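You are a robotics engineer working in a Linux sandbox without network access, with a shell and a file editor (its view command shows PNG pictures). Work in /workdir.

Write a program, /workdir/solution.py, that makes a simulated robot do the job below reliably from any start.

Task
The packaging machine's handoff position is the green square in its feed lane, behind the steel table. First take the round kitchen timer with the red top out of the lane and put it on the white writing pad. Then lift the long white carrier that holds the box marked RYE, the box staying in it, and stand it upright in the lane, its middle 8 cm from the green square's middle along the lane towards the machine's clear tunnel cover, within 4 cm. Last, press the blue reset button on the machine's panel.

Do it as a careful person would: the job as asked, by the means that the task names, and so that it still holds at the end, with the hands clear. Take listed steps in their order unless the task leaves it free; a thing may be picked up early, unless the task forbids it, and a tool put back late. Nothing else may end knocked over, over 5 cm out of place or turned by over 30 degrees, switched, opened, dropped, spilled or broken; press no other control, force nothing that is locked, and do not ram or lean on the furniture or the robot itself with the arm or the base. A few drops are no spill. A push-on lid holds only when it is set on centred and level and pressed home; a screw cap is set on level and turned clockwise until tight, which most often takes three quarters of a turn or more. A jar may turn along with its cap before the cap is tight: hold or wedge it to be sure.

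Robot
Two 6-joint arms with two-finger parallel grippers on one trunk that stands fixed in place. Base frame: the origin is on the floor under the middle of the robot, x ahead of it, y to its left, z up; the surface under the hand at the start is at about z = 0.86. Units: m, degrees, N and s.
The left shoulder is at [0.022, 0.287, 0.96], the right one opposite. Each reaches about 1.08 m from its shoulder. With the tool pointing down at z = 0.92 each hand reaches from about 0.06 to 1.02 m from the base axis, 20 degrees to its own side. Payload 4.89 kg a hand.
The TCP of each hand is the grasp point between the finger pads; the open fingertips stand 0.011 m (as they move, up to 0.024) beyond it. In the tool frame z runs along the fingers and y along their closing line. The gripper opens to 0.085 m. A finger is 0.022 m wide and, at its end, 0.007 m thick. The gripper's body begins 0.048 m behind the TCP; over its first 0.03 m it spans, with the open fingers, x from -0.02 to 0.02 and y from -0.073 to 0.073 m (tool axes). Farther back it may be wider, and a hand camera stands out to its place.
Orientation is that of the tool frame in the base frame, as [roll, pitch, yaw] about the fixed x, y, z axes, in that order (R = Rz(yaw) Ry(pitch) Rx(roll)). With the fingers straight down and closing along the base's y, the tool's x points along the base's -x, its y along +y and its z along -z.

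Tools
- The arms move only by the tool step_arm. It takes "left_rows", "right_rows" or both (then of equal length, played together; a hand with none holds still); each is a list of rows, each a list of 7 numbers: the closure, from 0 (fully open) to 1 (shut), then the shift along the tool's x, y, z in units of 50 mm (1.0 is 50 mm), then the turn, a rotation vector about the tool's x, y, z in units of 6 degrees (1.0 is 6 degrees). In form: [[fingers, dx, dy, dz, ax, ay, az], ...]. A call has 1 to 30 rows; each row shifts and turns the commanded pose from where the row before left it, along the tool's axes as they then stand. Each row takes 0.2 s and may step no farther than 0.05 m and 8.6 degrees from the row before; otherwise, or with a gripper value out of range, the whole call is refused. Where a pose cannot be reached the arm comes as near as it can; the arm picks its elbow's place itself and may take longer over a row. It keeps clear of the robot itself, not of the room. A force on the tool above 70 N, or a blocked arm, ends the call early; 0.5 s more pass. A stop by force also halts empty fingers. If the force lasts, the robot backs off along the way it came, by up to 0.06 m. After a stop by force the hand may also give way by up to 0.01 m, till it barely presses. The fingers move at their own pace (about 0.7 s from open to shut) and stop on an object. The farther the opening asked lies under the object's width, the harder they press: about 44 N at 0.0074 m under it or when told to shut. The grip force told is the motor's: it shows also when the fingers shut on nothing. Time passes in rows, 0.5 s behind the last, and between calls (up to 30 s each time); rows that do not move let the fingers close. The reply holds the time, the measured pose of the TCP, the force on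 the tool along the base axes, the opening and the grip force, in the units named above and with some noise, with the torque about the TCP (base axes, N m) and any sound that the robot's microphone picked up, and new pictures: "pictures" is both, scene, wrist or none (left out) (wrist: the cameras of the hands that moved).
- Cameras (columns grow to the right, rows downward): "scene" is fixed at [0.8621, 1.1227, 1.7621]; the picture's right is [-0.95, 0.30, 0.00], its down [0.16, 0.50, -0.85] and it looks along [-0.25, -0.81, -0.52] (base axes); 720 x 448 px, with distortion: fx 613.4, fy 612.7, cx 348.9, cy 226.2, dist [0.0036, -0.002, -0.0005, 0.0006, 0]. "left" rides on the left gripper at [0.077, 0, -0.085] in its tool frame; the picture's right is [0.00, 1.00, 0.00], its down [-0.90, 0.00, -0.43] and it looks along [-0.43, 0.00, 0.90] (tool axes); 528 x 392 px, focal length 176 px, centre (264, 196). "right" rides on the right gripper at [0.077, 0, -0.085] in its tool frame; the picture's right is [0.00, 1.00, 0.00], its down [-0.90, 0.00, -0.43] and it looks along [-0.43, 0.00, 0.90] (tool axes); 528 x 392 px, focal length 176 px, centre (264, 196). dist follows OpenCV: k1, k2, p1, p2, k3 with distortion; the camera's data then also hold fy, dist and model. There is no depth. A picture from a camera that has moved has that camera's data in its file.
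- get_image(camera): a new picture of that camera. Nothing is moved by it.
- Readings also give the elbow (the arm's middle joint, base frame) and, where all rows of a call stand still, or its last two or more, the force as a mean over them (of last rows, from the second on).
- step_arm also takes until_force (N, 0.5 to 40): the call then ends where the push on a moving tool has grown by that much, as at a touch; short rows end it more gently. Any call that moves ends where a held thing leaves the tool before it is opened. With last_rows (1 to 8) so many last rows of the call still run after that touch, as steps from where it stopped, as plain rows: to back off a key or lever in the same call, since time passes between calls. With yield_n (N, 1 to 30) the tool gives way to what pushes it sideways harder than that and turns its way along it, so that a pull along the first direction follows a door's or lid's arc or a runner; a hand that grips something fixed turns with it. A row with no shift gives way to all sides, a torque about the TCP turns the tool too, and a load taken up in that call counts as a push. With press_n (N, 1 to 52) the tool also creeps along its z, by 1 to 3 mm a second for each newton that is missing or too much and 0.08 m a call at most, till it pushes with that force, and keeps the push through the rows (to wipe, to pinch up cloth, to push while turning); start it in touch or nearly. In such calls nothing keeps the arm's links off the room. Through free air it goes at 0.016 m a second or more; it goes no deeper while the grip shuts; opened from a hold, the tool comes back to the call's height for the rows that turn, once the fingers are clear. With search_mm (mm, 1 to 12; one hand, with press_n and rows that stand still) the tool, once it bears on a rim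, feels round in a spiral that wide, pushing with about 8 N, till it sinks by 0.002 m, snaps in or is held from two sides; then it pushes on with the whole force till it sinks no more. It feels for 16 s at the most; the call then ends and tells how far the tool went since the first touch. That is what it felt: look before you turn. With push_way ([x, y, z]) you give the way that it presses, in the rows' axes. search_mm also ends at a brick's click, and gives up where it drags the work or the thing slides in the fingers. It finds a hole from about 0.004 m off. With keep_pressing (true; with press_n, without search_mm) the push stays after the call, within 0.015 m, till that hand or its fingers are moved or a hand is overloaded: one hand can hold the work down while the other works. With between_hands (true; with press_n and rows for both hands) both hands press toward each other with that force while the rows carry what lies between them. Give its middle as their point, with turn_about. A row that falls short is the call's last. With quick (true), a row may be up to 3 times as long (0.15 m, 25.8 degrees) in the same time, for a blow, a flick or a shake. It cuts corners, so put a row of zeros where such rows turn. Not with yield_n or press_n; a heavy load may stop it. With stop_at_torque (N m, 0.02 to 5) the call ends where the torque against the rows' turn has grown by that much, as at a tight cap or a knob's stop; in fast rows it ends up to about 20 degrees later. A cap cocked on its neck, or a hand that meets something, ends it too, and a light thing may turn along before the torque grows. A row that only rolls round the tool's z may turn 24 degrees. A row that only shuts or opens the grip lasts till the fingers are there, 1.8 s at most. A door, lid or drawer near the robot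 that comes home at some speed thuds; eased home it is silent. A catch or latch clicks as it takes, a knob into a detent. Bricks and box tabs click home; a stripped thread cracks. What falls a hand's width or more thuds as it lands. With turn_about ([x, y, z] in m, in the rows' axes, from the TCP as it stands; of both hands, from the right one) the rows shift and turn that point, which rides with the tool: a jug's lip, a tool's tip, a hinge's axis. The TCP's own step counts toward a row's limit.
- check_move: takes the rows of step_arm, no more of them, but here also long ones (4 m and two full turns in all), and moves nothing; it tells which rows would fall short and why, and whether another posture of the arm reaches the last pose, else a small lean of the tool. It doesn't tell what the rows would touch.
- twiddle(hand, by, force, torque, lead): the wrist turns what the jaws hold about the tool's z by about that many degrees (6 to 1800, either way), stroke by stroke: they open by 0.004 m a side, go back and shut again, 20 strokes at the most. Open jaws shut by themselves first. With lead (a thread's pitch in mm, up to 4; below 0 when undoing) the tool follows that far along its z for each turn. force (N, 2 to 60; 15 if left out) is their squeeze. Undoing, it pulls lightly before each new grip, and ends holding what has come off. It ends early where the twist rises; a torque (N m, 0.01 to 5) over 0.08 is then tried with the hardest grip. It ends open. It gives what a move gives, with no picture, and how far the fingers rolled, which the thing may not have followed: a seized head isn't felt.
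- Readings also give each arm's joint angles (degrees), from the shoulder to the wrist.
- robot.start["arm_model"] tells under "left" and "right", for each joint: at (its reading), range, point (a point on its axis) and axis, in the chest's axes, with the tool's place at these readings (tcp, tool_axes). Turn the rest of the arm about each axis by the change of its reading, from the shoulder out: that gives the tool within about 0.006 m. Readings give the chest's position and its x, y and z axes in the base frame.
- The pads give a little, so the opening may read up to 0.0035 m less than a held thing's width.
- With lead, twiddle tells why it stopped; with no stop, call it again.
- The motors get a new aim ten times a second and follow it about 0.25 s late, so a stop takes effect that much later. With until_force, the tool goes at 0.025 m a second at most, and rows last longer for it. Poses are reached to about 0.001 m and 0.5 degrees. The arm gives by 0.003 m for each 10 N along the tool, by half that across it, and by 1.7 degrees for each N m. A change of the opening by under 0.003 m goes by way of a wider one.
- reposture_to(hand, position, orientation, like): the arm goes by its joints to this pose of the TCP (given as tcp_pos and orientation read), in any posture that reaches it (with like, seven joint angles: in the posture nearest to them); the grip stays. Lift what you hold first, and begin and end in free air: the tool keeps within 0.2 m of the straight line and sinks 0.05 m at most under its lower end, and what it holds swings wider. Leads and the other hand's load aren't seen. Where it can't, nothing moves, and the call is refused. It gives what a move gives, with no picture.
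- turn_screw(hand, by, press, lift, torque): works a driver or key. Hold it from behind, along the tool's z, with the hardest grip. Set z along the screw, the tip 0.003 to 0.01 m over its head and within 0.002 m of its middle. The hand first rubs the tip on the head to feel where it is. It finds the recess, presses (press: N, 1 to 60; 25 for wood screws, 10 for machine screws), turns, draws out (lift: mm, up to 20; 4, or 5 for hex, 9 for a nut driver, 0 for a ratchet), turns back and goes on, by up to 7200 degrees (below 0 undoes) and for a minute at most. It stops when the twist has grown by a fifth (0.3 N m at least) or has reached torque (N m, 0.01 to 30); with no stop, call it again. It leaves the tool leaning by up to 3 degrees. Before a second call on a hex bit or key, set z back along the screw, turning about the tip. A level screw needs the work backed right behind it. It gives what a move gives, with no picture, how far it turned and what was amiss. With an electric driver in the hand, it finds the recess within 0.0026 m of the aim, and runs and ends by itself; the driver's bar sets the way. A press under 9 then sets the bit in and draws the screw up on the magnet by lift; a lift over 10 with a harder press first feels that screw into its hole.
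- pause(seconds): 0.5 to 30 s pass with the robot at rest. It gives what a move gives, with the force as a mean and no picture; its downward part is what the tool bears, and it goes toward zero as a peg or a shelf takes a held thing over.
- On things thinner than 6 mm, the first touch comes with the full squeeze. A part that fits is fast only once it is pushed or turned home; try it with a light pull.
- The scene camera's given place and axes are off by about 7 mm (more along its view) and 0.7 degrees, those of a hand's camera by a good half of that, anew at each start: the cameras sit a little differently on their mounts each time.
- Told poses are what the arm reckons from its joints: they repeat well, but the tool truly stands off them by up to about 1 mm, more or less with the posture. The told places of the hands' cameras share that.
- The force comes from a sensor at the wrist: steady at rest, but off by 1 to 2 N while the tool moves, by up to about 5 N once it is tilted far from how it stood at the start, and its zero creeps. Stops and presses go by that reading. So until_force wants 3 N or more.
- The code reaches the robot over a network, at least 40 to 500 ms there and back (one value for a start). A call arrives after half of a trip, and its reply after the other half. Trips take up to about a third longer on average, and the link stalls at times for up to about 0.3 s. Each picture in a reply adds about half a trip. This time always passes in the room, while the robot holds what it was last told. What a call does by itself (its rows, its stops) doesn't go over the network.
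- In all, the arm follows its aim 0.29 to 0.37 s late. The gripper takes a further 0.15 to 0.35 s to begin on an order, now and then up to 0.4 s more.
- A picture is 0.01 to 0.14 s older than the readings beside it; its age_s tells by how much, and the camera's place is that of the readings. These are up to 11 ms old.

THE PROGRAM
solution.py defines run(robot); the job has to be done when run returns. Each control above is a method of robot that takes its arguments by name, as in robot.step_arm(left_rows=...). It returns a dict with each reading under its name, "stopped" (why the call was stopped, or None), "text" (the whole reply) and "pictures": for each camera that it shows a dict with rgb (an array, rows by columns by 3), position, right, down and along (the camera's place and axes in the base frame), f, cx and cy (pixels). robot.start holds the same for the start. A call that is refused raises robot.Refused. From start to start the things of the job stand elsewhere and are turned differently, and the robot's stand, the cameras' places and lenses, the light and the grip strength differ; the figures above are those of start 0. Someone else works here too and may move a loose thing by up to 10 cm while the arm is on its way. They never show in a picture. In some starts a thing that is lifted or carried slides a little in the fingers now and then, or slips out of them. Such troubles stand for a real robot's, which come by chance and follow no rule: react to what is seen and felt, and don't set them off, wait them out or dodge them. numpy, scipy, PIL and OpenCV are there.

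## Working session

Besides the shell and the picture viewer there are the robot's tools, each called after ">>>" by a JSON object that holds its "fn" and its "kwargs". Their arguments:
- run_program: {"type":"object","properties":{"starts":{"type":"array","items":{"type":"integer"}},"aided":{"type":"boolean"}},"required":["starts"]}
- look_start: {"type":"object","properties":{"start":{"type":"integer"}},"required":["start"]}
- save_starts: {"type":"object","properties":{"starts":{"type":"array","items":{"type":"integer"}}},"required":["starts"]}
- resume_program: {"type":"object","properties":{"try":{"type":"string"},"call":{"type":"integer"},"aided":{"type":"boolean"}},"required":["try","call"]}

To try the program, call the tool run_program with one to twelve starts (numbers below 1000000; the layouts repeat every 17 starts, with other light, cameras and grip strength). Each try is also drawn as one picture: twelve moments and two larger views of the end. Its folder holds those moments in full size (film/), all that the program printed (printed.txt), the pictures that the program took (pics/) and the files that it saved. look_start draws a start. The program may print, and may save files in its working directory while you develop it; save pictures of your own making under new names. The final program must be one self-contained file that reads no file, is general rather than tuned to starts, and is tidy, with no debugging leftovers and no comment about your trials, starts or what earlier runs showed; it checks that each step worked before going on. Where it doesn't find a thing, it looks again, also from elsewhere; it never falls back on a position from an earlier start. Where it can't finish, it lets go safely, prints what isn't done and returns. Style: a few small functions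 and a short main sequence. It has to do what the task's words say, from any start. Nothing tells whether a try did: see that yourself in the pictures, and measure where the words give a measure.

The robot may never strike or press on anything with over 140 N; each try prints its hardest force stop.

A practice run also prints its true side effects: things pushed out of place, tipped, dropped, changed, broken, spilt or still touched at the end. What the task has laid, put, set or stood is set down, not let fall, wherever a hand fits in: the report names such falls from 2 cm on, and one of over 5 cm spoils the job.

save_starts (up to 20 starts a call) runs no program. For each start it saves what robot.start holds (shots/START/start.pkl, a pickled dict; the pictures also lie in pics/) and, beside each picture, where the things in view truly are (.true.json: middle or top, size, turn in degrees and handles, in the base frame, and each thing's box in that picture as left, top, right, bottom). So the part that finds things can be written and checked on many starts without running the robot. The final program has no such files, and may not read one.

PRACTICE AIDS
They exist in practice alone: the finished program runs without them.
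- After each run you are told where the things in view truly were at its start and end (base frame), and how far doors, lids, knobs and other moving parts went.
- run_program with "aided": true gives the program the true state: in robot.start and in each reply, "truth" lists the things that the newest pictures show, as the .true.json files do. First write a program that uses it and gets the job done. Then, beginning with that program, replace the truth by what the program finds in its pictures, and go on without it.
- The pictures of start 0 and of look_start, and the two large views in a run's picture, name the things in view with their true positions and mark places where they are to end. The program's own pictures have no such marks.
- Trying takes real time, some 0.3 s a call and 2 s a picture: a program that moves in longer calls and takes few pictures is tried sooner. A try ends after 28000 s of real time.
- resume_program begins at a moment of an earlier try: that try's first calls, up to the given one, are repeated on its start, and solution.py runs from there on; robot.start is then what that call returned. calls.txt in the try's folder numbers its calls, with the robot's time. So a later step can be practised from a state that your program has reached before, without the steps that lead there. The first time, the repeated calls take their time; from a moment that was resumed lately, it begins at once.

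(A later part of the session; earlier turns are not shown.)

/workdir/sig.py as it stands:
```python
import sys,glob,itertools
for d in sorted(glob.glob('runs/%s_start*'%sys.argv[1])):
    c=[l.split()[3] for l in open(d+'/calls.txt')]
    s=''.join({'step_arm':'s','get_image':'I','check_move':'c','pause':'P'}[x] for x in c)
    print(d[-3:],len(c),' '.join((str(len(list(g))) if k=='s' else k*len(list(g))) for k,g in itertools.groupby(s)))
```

View /workdir/runs/039_start323/film.png

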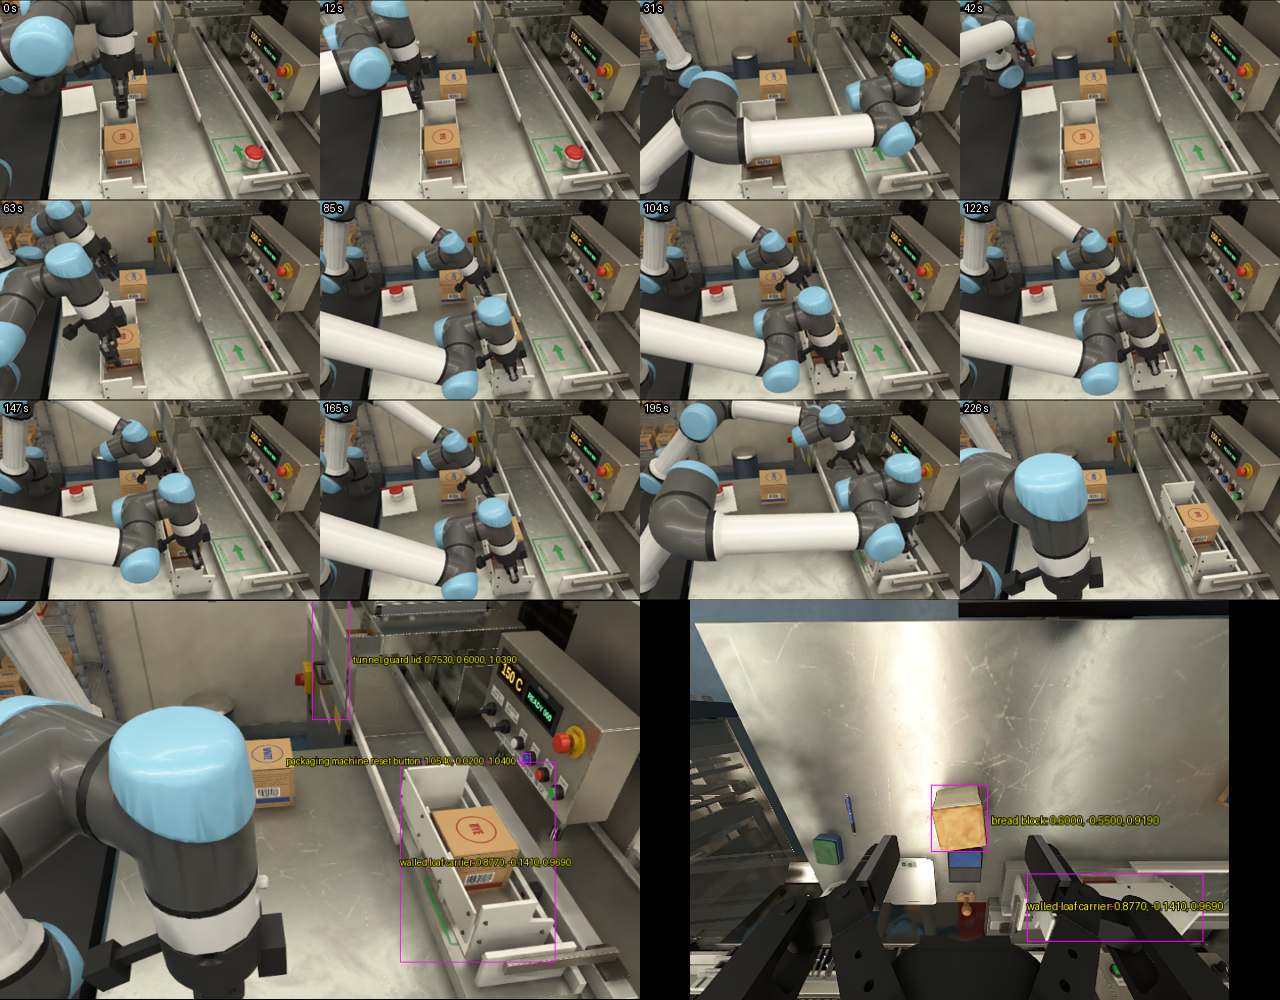

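View /workdir/runs/039_start327/film.png

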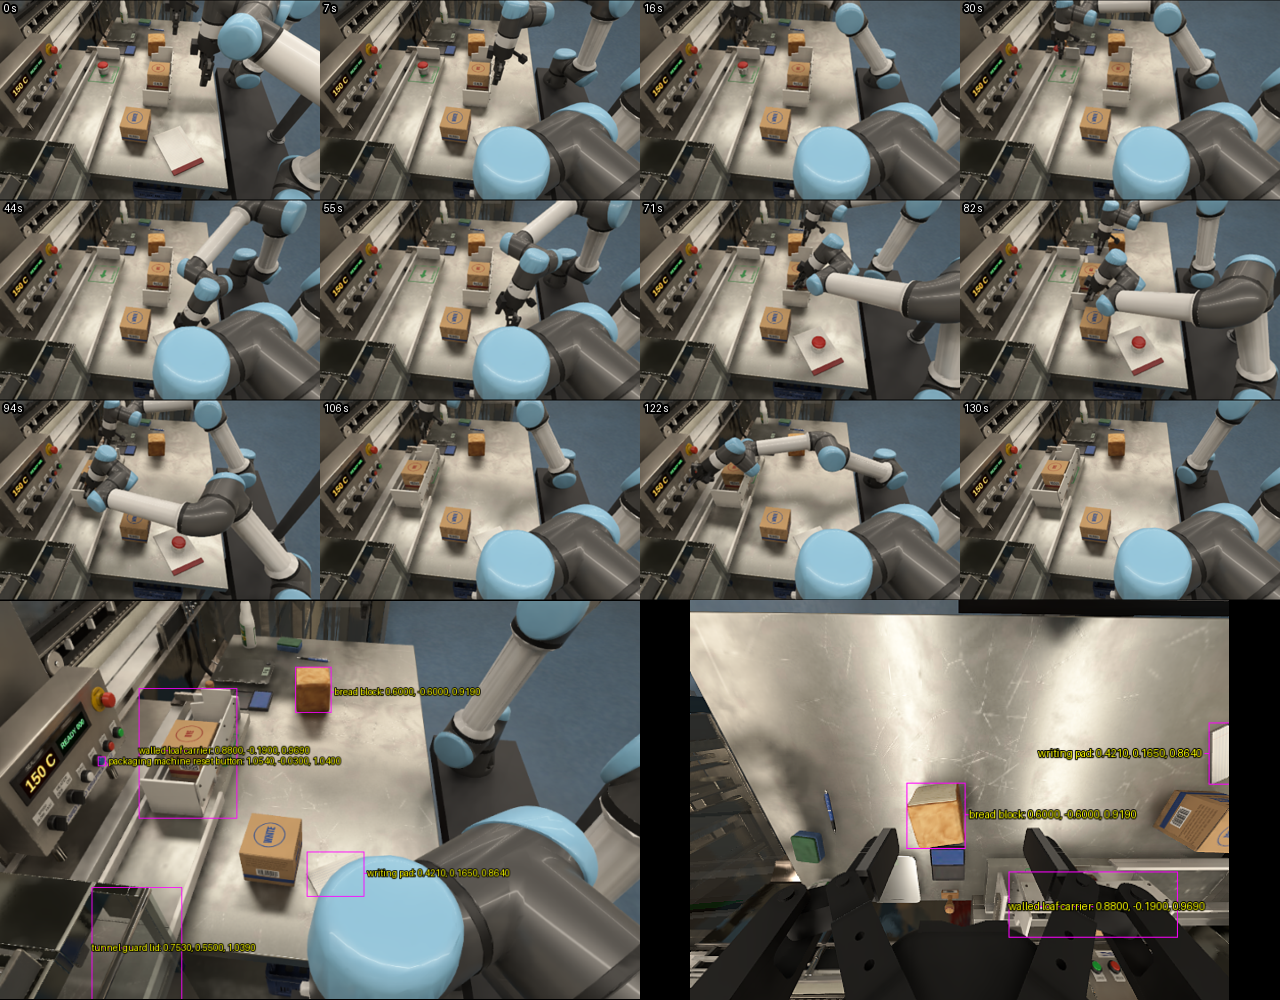

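>>> {"fn": "run_program", "kwargs": {"starts": [330,331,332,333,334,335,336,337,338,339]}}

```text
start 330: the program ran to its end; ended at 140 s after 72 calls; force stops 0; side effects: none; picture: runs/040_start330/film.png
truly, at the start (base frame, m): kitchen timer middle [0.847, -0.27, 0.917], turned -120.0 degrees; writing pad middle [0.356, 0.125, 0.864], turned -98.0 degrees; walled loaf carrier middle [0.545, -0.183, 0.929], turned 0.0 degrees; packaging machine handoff position top [0.88, -0.22, 0.9], turned -90.0 degrees; packaging machine reset button middle [1.054, 0.02, 1.04], slid to -0.0 (shut 0.0, open 0.004); small rye bread box middle [0.55, -0.182, 0.92], turned -90.0 degrees; small white bread box middle [0.62, 0.178, 0.915], turned -92.0 degrees; bread block middle [0.6, -0.55, 0.919]
truly, at the end (base frame, m): kitchen timer middle [0.359, 0.125, 0.885], turned -92.0 degrees; writing pad middle [0.356, 0.125, 0.864], turned -98.0 degrees; walled loaf carrier middle [0.882, -0.14, 0.969], turned 0.0 degrees; packaging machine reset button middle [1.054, 0.02, 1.04], slid to -0.0 (shut 0.0, open 0.004); bread block middle [0.6, -0.55, 0.919]
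truly, parts that move: packaging machine reset button slides from 0 (shut) to 4 (open) mm: -0 at the start, -0 to 3.4 on the way, -0 at the end; tunnel guard lid turns from 0 (shut) to 195 (open) degrees: -0 at the start, -0 to -0 on the way, -0 at the end; tool drawer slides from 0 (shut) to 360 (open) mm: 0 at the start, 0 to 0 on the way, 0 at the end; dial turns from 0 (shut) to 355 (open) degrees: 0 at the start, 0 to 0.3 on the way, 0.2 at the end; packaging machine emergency stop slides from 0 (shut) to 8 (open) mm: 0 at the start, 0 to 0 on the way, 0 at the end; packaging machine start button slides from 0 (shut) to 4 (open) mm: -0 at the start, -0 to -0 on the way, -0 at the end; feed pusher slides from 0 (shut) to 1280 (open) mm: 0 at the start, 0 to 0 on the way, 0 at the end; packaging machine stop button slides from 0 (shut) to 4 (open) mm: -0 at the start, -0 to -0 on the way, -0 at the end

start 331: the program ran to its end; ended at 138 s after 71 calls; force stops 0; side effects: none; picture: runs/040_start331/film.png
truly, at the start (base frame, m): kitchen timer middle [0.864, -0.125, 0.917], turned -47.0 degrees; writing pad middle [0.367, 0.227, 0.864], turned -53.0 degrees; walled loaf carrier middle [0.631, -0.002, 0.929], turned 0.0 degrees; packaging machine handoff position top [0.88, -0.07, 0.9], turned -90.0 degrees; packaging machine reset button middle [1.054, 0.17, 1.04], slid to -0.0 (shut 0.0, open 0.004); small rye bread box middle [0.636, 0.0, 0.92], turned -90.0 degrees; bread block middle [0.6, -0.4, 0.919]; small white bread box middle [0.706, 0.36, 0.915], turned -92.0 degrees; dial middle [0.864, -0.125, 0.948], turned to 0.0 degrees (shut 0.0, open 355.0); feed pusher middle [0.913, -0.229, 0.949], slid to 0.0 (shut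 0.0, open 1.28)
truly, at the end (base frame, m): kitchen timer middle [0.368, 0.227, 0.885], turned -24.0 degrees; writing pad middle [0.367, 0.227, 0.864], turned -53.0 degrees; walled loaf carrier middle [0.879, 0.01, 0.969], turned 0.0 degrees; packaging machine reset button middle [1.054, 0.17, 1.04], slid to -0.0 (shut 0.0, open 0.004); bread block middle [0.6, -0.4, 0.919]; pen middle [0.63, -0.71, 0.865], turned -6.0 degrees; small white bread box middle [0.706, 0.36, 0.915], turned -92.0 degrees
truly, parts that move: packaging machine reset button slides from 0 (shut) to 4 (open) mm: -0 at the start, -0 to 3.4 on the way, -0 at the end; dial turns from 0 (shut) to 355 (open) degrees: 0 at the start, 0 to 0 on the way, -0 at the end; feed pusher slides from 0 (shut) to 1280 (open) mm: 0 at the start, 0 to 0 on the way, 0 at the end; tunnel guard lid turns from 0 (shut) to 195 (open) degrees: -0 at the start, -0 to -0 on the way, -0 at the end; tool drawer slides from 0 (shut) to 360 (open) mm: 0 at the start, 0 to 0 on the way, 0 at the end; packaging machine emergency stop slides from 0 (shut) to 8 (open) mm: 0 at the start, 0 to 0 on the way, 0 at the end; packaging machine start button slides from 0 (shut) to 4 (open) mm: -0 at the start, -0 to -0 on the way, -0 at the end; packaging machine stop button slides from 0 (shut) to 4 (open) mm: -0 at the start, -0 to -0 on the way, -0 at the end

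start 332: the program ran to its end; ended at 154 s after 86 calls; force stops 0; side effects: none; picture: runs/040_start332/film.png
truly, at the start (base frame, m): kitchen timer middle [0.898, -0.376, 0.917], turned -61.0 degrees; writing pad middle [0.33, 0.114, 0.864], turned -164.0 degrees; walled loaf carrier middle [0.456, -0.251, 0.929], turned 0.0 degrees; packaging machine handoff position top [0.88, -0.32, 0.9], turned -90.0 degrees; packaging machine reset button middle [1.054, -0.08, 1.04], slid to -0.0 (shut 0.0, open 0.004); small rye bread box middle [0.461, -0.25, 0.92], turned -90.0 degrees; small white bread box middle [0.531, 0.11, 0.915], turned -92.0 degrees; bread block middle [0.6, -0.65, 0.919]
truly, at the end (base frame, m): kitchen timer middle [0.33, 0.113, 0.885], turned -28.0 degrees; writing pad middle [0.33, 0.114, 0.864], turned -164.0 degrees; walled loaf carrier middle [0.877, -0.242, 0.969], turned 0.0 degrees; packaging machine reset button middle [1.054, -0.08, 1.04], slid to -0.0 (shut 0.0, open 0.004); tunnel guard lid middle [0.753, 0.5, 1.039], turned to -0.0 degrees (shut 0.0, open 195.0); bread block middle [0.6, -0.65, 0.919]
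truly, parts that move: packaging machine reset button slides from 0 (shut) to 4 (open) mm: -0 at the start, -0 to 3.4 on the way, -0 at the end; tunnel guard lid turns from 0 (shut) to 195 (open) degrees: -0 at the start, -0 to -0 on the way, -0 at the end; tool drawer slides from 0 (shut) to 360 (open) mm: 0 at the start, 0 to 0 on the way, 0 at the end; dial turns from 0 (shut) to 355 (open) degrees: 0 at the start, 0 to 3.3 on the way, 1 at the end; packaging machine emergency stop slides from 0 (shut) to 8 (open) mm: 0 at the start, 0 to 0 on the way, 0 at the end; feed pusher slides from 0 (shut) to 1280 (open) mm: 0 at the start, 0 to 0 on the way, 0 at the end; packaging machine start button slides from 0 (shut) to 4 (open) mm: -0 at the start, -0 to -0 on the way, -0 at the end; packaging machine stop button slides from 0 (shut) to 4 (open) mm: -0 at the start, -0 to -0 on the way, -0 at the end

start 333: the program ran to its end; ended at 190 s after 112 calls; force stops 0; side effects: none; picture: runs/040_start333/film.png
truly, at the start (base frame, m): kitchen timer middle [0.913, -0.193, 0.917], turned 76.0 degrees; writing pad middle [0.302, -0.094, 0.864], turned 137.0 degrees; walled loaf carrier middle [0.545, -0.253, 0.929], turned 0.0 degrees; packaging machine handoff position top [0.88, -0.27, 0.9], turned -90.0 degrees; packaging machine reset button middle [1.054, -0.03, 1.04], slid to -0.0 (shut 0.0, open 0.004); small white bread box middle [0.62, 0.109, 0.915], turned -92.0 degrees; small rye bread box middle [0.55, -0.251, 0.92], turned -90.0 degrees; bread block middle [0.6, -0.6, 0.919]
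truly, at the end (base frame, m): kitchen timer middle [0.3, -0.094, 0.885], turned 98.0 degrees; writing pad middle [0.302, -0.094, 0.864], turned 137.0 degrees; walled loaf carrier middle [0.878, -0.189, 0.969], turned 0.0 degrees; packaging machine reset button middle [1.054, -0.03, 1.04], slid to -0.0 (shut 0.0, open 0.004); bread block middle [0.6, -0.6, 0.919]; tunnel guard lid middle [0.753, 0.55, 1.039], turned to -0.0 degrees (shut 0.0, open 195.0)
truly, parts that move: packaging machine reset button slides from 0 (shut) to 4 (open) mm: -0 at the start, -0 to 3.6 on the way, -0 at the end; tunnel guard lid turns from 0 (shut) to 195 (open) degrees: -0 at the start, -0 to -0 on the way, -0 at the end; tool drawer slides from 0 (shut) to 360 (open) mm: 0 at the start, 0 to 0 on the way, 0 at the end; dial turns from 0 (shut) to 355 (open) degrees: 0 at the start, 0 to 1.7 on the way, 1 at the end; packaging machine emergency stop slides from 0 (shut) to 8 (open) mm: 0 at the start, 0 to 0 on the way, 0 at the end; feed pusher slides from 0 (shut) to 1280 (open) mm: 0 at the start, 0 to 0 on the way, 0 at the end; packaging machine start button slides from 0 (shut) to 4 (open) mm: -0 at the start, -0 to -0 on the way, -0 at the end; packaging machine stop button slides from 0 (shut) to 4 (open) mm: -0 at the start, -0 to -0 on the way, -0 at the end

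start 334: the program ran to its end; ended at 134 s after 73 calls; force stops 0; side effects: none; picture: runs/040_start334/film.png
truly, at the start (base frame, m): kitchen timer middle [0.904, -0.392, 0.917], turned 17.0 degrees; writing pad middle [0.341, 0.008, 0.864], turned -11.0 degrees; walled loaf carrier middle [0.545, -0.288, 0.929], turned 0.0 degrees; packaging machine handoff position top [0.88, -0.32, 0.9], turned -90.0 degrees; packaging machine reset button middle [1.054, -0.08, 1.04], slid to -0.0 (shut 0.0, open 0.004); small rye bread box middle [0.55, -0.287, 0.92], turned -90.0 degrees; small white bread box middle [0.62, 0.073, 0.915], turned -92.0 degrees
truly, at the end (base frame, m): kitchen timer middle [0.34, 0.005, 0.885], turned 82.0 degrees; writing pad middle [0.341, 0.008, 0.864], turned -11.0 degrees; walled loaf carrier middle [0.877, -0.244, 0.969], turned 1.0 degrees; packaging machine reset button middle [1.054, -0.08, 1.04], slid to -0.0 (shut 0.0, open 0.004); bread block middle [0.6, -0.65, 0.919]
truly, parts that move: packaging machine reset button slides from 0 (shut) to 4 (open) mm: -0 at the start, -0 to 3.4 on the way, -0 at the end; tunnel guard lid turns from 0 (shut) to 195 (open) degrees: -0 at the start, -0 to -0 on the way, -0 at the end; tool drawer slides from 0 (shut) to 360 (open) mm: 0 at the start, 0 to 0 on the way, 0 at the end; dial turns from 0 (shut) to 355 (open) degrees: 0 at the start, 0 to 1.2 on the way, 1 at the end; packaging machine emergency stop slides from 0 (shut) to 8 (open) mm: 0 at the start, 0 to 0 on the way, 0 at the end; feed pusher slides from 0 (shut) to 1280 (open) mm: 0 at the start, 0 to 0 on the way, 0 at the end; packaging machine start button slides from 0 (shut) to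 4 (open) mm: -0 at the start, -0 to -0 on the way, -0 at the end; packaging machine stop button slides from 0 (shut) to 4 (open) mm: -0 at the start, -0 to -0 on the way, -0 at the end

start 335: the program ran to its end; ended at 154 s after 70 calls; force stops 0; side effects: none; picture: runs/040_start335/film.png
truly, at the start (base frame, m): kitchen timer middle [0.827, -0.402, 0.917], turned -40.0 degrees; writing pad middle [0.301, 0.16, 0.864], turned -145.0 degrees; walled loaf carrier middle [0.589, -0.252, 0.929], turned 0.0 degrees; packaging machine handoff position top [0.88, -0.32, 0.9], turned -90.0 degrees; small rye bread box middle [0.594, -0.25, 0.92], turned -90.0 degrees; small white bread box middle [0.664, 0.11, 0.915], turned -92.0 degrees; dial middle [0.827, -0.402, 0.948], turned to 0.0 degrees (shut 0.0, open 355.0); bread block middle [0.6, -0.65, 0.919]
truly, at the end (base frame, m): kitchen timer middle [0.302, 0.159, 0.885], turned 35.0 degrees; writing pad middle [0.301, 0.16, 0.864], turned -145.0 degrees; walled loaf carrier middle [0.877, -0.243, 0.969], turned 0.0 degrees; packaging machine handoff position top [0.88, -0.32, 0.9], turned -90.0 degrees; packaging machine reset button middle [1.054, -0.08, 1.04], slid to -0.0 (shut 0.0, open 0.004); bread block middle [0.6, -0.65, 0.919]; tunnel guard lid middle [0.753, 0.5, 1.039], turned to -0.0 degrees (shut 0.0, open 195.0)
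truly, parts that move: dial turns from 0 (shut) to 355 (open) degrees: 0 at the start, 0 to 0.3 on the way, 0.3 at the end; tunnel guard lid turns from 0 (shut) to 195 (open) degrees: -0 at the start, -0 to -0 on the way, -0 at the end; packaging machine reset button slides from 0 (shut) to 4 (open) mm: -0 at the start, -0 to 3.5 on the way, -0 at the end; packaging machine emergency stop slides from 0 (shut) to 8 (open) mm: 0 at the start, 0 to 0 on the way, 0 at the end; feed pusher slides from 0 (shut) to 1280 (open) mm: 0 at the start, 0 to 0 on the way, 0 at the end; packaging machine start button slides from 0 (shut) to 4 (open) mm: -0 at the start, -0 to -0 on the way, -0 at the end; packaging machine stop button slides from 0 (shut) to 4 (open) mm: -0 at the start, -0 to -0 on the way, -0 at the end; heater switch turns from -35 (shut) to 35 (open) degrees: 35 at the start, 35 to 35 on the way, 35 at the end

start 336: the program ran to its end; ended at 256 s after 148 calls; force stops 0; side effects: kitchen timer tipped; picture: runs/040_start336/film.png
truly, at the start (base frame, m): kitchen timer middle [0.912, -0.311, 0.917], turned 22.0 degrees; writing pad middle [0.322, 0.043, 0.864], turned 40.0 degrees; walled loaf carrier middle [0.545, -0.146, 0.929], turned 0.0 degrees; packaging machine handoff position top [0.88, -0.27, 0.9], turned -90.0 degrees; packaging machine reset button middle [1.054, -0.03, 1.04], slid to -0.0 (shut 0.0, open 0.004); small white bread box middle [0.62, 0.216, 0.915], turned -92.0 degrees; small rye bread box middle [0.55, -0.144, 0.92], turned -90.0 degrees
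truly, at the end (base frame, m): kitchen timer middle [0.698, 0.127, 0.891], turned -64.0 degrees; writing pad middle [0.322, 0.043, 0.864], turned 40.0 degrees; walled loaf carrier middle [0.545, -0.146, 0.929], turned 0.0 degrees; packaging machine handoff position top [0.88, -0.27, 0.9], turned -90.0 degrees; packaging machine reset button middle [1.054, -0.03, 1.04], slid to -0.0 (shut 0.0, open 0.004); bread block middle [0.6, -0.6, 0.919]; tunnel guard lid middle [0.753, 0.55, 1.039], turned to 0.0 degrees (shut 0.0, open 195.0)
truly, parts that move: packaging machine reset button slides from 0 (shut) to 4 (open) mm: -0 at the start, -0 to -0 on the way, -0 at the end; tunnel guard lid turns from 0 (shut) to 195 (open) degrees: -0 at the start, -0 to 2.1 on the way, 0 at the end; tool drawer slides from 0 (shut) to 360 (open) mm: 0 at the start, 0 to 0 on the way, 0 at the end; dial turns from 0 (shut) to 355 (open) degrees: 0 at the start, 0 to 1 on the way, 1 at the end; packaging machine emergency stop slides from 0 (shut) to 8 (open) mm: 0 at the start, 0 to 0 on the way, 0 at the end; packaging machine start button slides from 0 (shut) to 4 (open) mm: -0 at the start, -0 to -0 on the way, -0 at the end; feed pusher slides from 0 (shut) to 1280 (open) mm: 0 at the start, 0 to 0 on the way, 0 at the end; packaging machine stop button slides from 0 (shut) to 4 (open) mm: -0 at the start, -0 to -0 on the way, -0 at the end
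Stopped: the timer did not get onto the pad. Not done: timer onto the pad, carrier into the lane, reset button.

start 337: the program ran to its end; ended at 138 s after 73 calls; force stops 0; side effects: none; picture: runs/040_start337/film.png
truly, at the start (base frame, m): kitchen timer middle [0.917, -0.27, 0.917], turned -71.0 degrees; writing pad middle [0.318, 0.069, 0.864], turned -114.0 degrees; walled loaf carrier middle [0.545, -0.152, 0.929], turned 0.0 degrees; packaging machine handoff position top [0.88, -0.27, 0.9], turned -90.0 degrees; packaging machine reset button middle [1.054, -0.03, 1.04], slid to -0.0 (shut 0.0, open 0.004); small rye bread box middle [0.55, -0.15, 0.92], turned -90.0 degrees; small white bread box middle [0.62, 0.21, 0.915], turned -92.0 degrees
truly, at the end (base frame, m): kitchen timer middle [0.321, 0.068, 0.885], turned -44.0 degrees; writing pad middle [0.318, 0.069, 0.864], turned -114.0 degrees; walled loaf carrier middle [0.877, -0.192, 0.969], turned 0.0 degrees; packaging machine handoff position top [0.88, -0.27, 0.9], turned -90.0 degrees; packaging machine reset button middle [1.054, -0.03, 1.04], slid to -0.0 (shut 0.0, open 0.004); bread block middle [0.6, -0.6, 0.919]; tunnel guard lid middle [0.753, 0.55, 1.039], turned to -0.0 degrees (shut 0.0, open 195.0)
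truly, parts that move: packaging machine reset button slides from 0 (shut) to 4 (open) mm: -0 at the start, -0 to 3.5 on the way, -0 at the end; tunnel guard lid turns from 0 (shut) to 195 (open) degrees: -0 at the start, -0 to -0 on the way, -0 at the end; tool drawer slides from 0 (shut) to 360 (open) mm: 0 at the start, 0 to 0 on the way, 0 at the end; dial turns from 0 (shut) to 355 (open) degrees: 0 at the start, 0 to 0.1 on the way, 0.1 at the end; packaging machine emergency stop slides from 0 (shut) to 8 (open) mm: 0 at the start, 0 to 0 on the way, 0 at the end; feed pusher slides from 0 (shut) to 1280 (open) mm: 0 at the start, 0 to 0 on the way, 0 at the end; packaging machine start button slides from 0 (shut) to 4 (open) mm: -0 at the start, -0 to -0 on the way, -0 at the end; counter clear button slides from 0 (shut) to 4 (open) mm: -0 at the start, -0 to -0 on the way, -0 at the end

start 338: the program ran to its end; ended at 175 s after 88 calls; force stops 0; side effects: none; picture: runs/040_start338/film.png
truly, at the start (base frame, m): kitchen timer middle [0.83, -0.201, 0.917], turned 153.0 degrees; writing pad middle [0.334, 0.164, 0.864], turned -5.0 degrees; walled loaf carrier middle [0.51, -0.202, 0.929], turned 0.0 degrees; packaging machine handoff position top [0.88, -0.27, 0.9], turned -90.0 degrees; packaging machine reset button middle [1.054, -0.03, 1.04], slid to -0.0 (shut 0.0, open 0.004); small rye bread box middle [0.515, -0.2, 0.92], turned -90.0 degrees; small white bread box middle [0.585, 0.16, 0.915], turned -92.0 degrees
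truly, at the end (base frame, m): kitchen timer middle [0.334, 0.164, 0.885], turned -108.0 degrees; writing pad middle [0.334, 0.164, 0.864], turned -5.0 degrees; walled loaf carrier middle [0.88, -0.187, 0.969], turned -1.0 degrees; packaging machine reset button middle [1.054, -0.03, 1.04], slid to -0.0 (shut 0.0, open 0.004); bread block middle [0.6, -0.6, 0.919]; tunnel guard lid middle [0.753, 0.55, 1.039], turned to -0.0 degrees (shut 0.0, open 195.0)
truly, parts that move: packaging machine reset button slides from 0 (shut) to 4 (open) mm: -0 at the start, -0 to 3.6 on the way, -0 at the end; tunnel guard lid turns from 0 (shut) to 195 (open) degrees: -0 at the start, -0 to -0 on the way, -0 at the end; dial turns from 0 (shut) to 355 (open) degrees: 0 at the start, 0 to 3.8 on the way, 0.9 at the end; packaging machine emergency stop slides from 0 (shut) to 8 (open) mm: 0 at the start, 0 to 0 on the way, 0 at the end; feed pusher slides from 0 (shut) to 1280 (open) mm: 0 at the start, 0 to 0 on the way, 0 at the end; packaging machine start button slides from 0 (shut) to 4 (open) mm: -0 at the start, -0 to -0 on the way, -0 at the end; packaging machine stop button slides from 0 (shut) to 4 (open) mm: -0 at the start, -0 to -0 on the way, -0 at the end; counter clear button slides from 0 (shut) to 4 (open) mm: -0 at the start, -0 to -0 on the way, -0 at the end

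start 339: the program ran to its end; ended at 295 s after 138 calls; force stops 0; side effects: none; picture: runs/040_start339/film.png
truly, at the start (base frame, m): kitchen timer middle [0.903, -0.188, 0.917], turned -9.0 degrees; writing pad middle [0.39, 0.214, 0.864], turned 3.0 degrees; walled loaf carrier middle [0.491, -0.151, 0.929], turned 0.0 degrees; packaging machine handoff position top [0.88, -0.22, 0.9], turned -90.0 degrees; small rye bread box middle [0.496, -0.15, 0.92], turned -90.0 degrees; small white bread box middle [0.566, 0.21, 0.915], turned -92.0 degrees
truly, at the end (base frame, m): kitchen timer middle [0.392, 0.215, 0.885], turned -35.0 degrees; writing pad middle [0.39, 0.214, 0.864], turned 3.0 degrees; walled loaf carrier middle [0.878, -0.138, 0.969], turned 0.0 degrees; packaging machine handoff position top [0.88, -0.22, 0.9], turned -90.0 degrees; packaging machine reset button middle [1.054, 0.02, 1.04], slid to -0.0 (shut 0.0, open 0.004); bread block middle [0.6, -0.55, 0.919]; tunnel guard lid middle [0.753, 0.6, 1.039], turned to -0.0 degrees (shut 0.0, open 195.0)
truly, parts that move: tunnel guard lid turns from 0 (shut) to 195 (open) degrees: -0 at the start, -0 to -0 on the way, -0 at the end; dial turns from 0 (shut) to 355 (open) degrees: 0 at the start, 0 to 4.2 on the way, 0.9 at the end; packaging machine emergency stop slides from 0 (shut) to 8 (open) mm: 0 at the start, 0 to 0 on the way, 0 at the end; feed pusher slides from 0 (shut) to 1280 (open) mm: 0 at the start, 0 to 0 on the way, 0 at the end; packaging machine start button slides from 0 (shut) to 4 (open) mm: -0 at the start, -0 to -0 on the way, -0 at the end; packaging machine stop button slides from 0 (shut) to 4 (open) mm: -0 at the start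, -0 to -0 on the way, -0 at the end; counter clear button slides from 0 (shut) to 4 (open) mm: -0 at the start, -0 to -0 on the way, -0 at the end; packaging machine reset button slides from 0 (shut) to 4 (open) mm: -0 at the start, -0 to 3.5 on the way, -0 at the end
```

```bash
cd /workdir && python3 sig.py 040 && cat runs/040_start336/printed.txt | tail -30 && ls runs/040_start336/pics | head -100
```

```text
330 72 1 I 1 II 1 II 1 I 1 I 1 I 1 I c 2 I 7 I c 7 I 1 I 2 II 15 II 3 I 1 I 6
331 71 1 I 1 II 1 II 1 I 1 I 1 I 1 I c 2 I 7 I c 8 I 1 I 2 II 13 II 3 I 1 I 6
332 86 1 I 1 II 1 II 1 I 1 I 1 I 1 I c 2 I 2 P 3 I 1 I 1 I c 2 I 7 I c 8 I 1 I 2 II 13 II 3 I 1 I 6
333 112 1 I 1 II 1 II 1 I 1 I 1 I 1 I c 2 I 3 I 1 I 1 I c 2 I 2 P 3 I 1 I 1 I c 2 I 2 P 3 I 1 I 1 I c 2 I 7 I c 7 I 1 I 2 II 13 II 3 I 1 I 6
334 73 1 I 1 II 1 II 1 I 1 I 1 I 1 I c 2 I 7 I c 8 I 1 I 2 II 15 II 3 I 1 I 6
335 70 1 I 1 II 1 II 1 I 1 I 1 I 1 I c 2 I 7 I c 7 I 1 I 2 II 13 II 3 I 1 I 6
336 148 1 I 1 II 1 II 1 I 1 I 1 I 1 I c 2 I 5 P 3 I 1 I 1 I c 3 I 5 P 3 II 1 II 1 I 2 I 1 I c 5 II 1 I 1 I 1 I c 5 I 1 I 1 I cc 5 I 1 I 1 I c 5 I 1 I 1 I c 5 I 1 I 1 I c 5 I 1 I 1 I c 5 I 1 I 1 I c 6
337 73 1 I 1 II 1 II 1 I 1 I 1 I 1 I c 2 I 7 I c 8 I 1 I 2 II 15 II 3 I 1 I 6
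338 88 1 I 1 II 1 II 1 I 1 I 1 I 1 I c 2 I 6 P 3 I 2 I 1 I c 2 I 5 I c 7 I 1 I 2 II 13 II 3 I 1 I 6
339 138 1 I 1 II 1 II 1 I 1 I 1 I 1 I c 2 I 5 P 3 I 2 I 1 I c 3 I 3 P 3 I 1 I 1 I c 3 I 7 I c 7 I 1 I 2 II 11 II 14 II 15 II 3 I 1 I 6
Stopped: the timer did not get onto the pad. Not done: timer onto the pad, carrier into the lane, reset button.
000_left.json
000_left.png
000_right.json
000_right.png
000_scene.json
000_scene.png
002_scene.json
002_scene.png
004_right.json
004_right.png
005_scene.json
005_scene.png
007_right.json
007_right.png
008_scene.json
008_scene.png
010_right.json
010_right.png
012_right.json
012_right.png
015_right.json
015_right.png
017_right.json
017_right.png
022_right.json
022_right.png
035_right.json
035_right.png
037_right.json
037_right.png
039_right.json
039_right.png
046_right.json
046_right.png
059_right.json
059_right.png
060_scene.json
060_scene.png
062_right.json
062_right.png
063_scene.json
063_scene.png
065_right.json
065_right.png
069_left.json
069_left.png
072_left.json
072_left.png
080_left.json
080_left.png
082_scene.json
082_scene.png
084_left.json
084_left.png
086_left.json
086_left.png
089_left.json
089_left.png
097_left.json
097_left.png
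100_left.json
100_left.png
102_left.json
102_left.png
111_left.json
111_left.png
113_left.json
113_left.png
116_left.json
116_left.png
124_left.json
124_left.png
126_left.json
126_left.png
129_left.json
129_left.png
137_left.json
137_left.png
139_left.json
139_left.png
142_left.json
142_left.png
150_left.json
150_left.png
152_left.json
152_left.png
154_left.json
154_left.png
162_left.json
162_left.png
165_left.json
165_left.png
167_left.json
167_left.png
```

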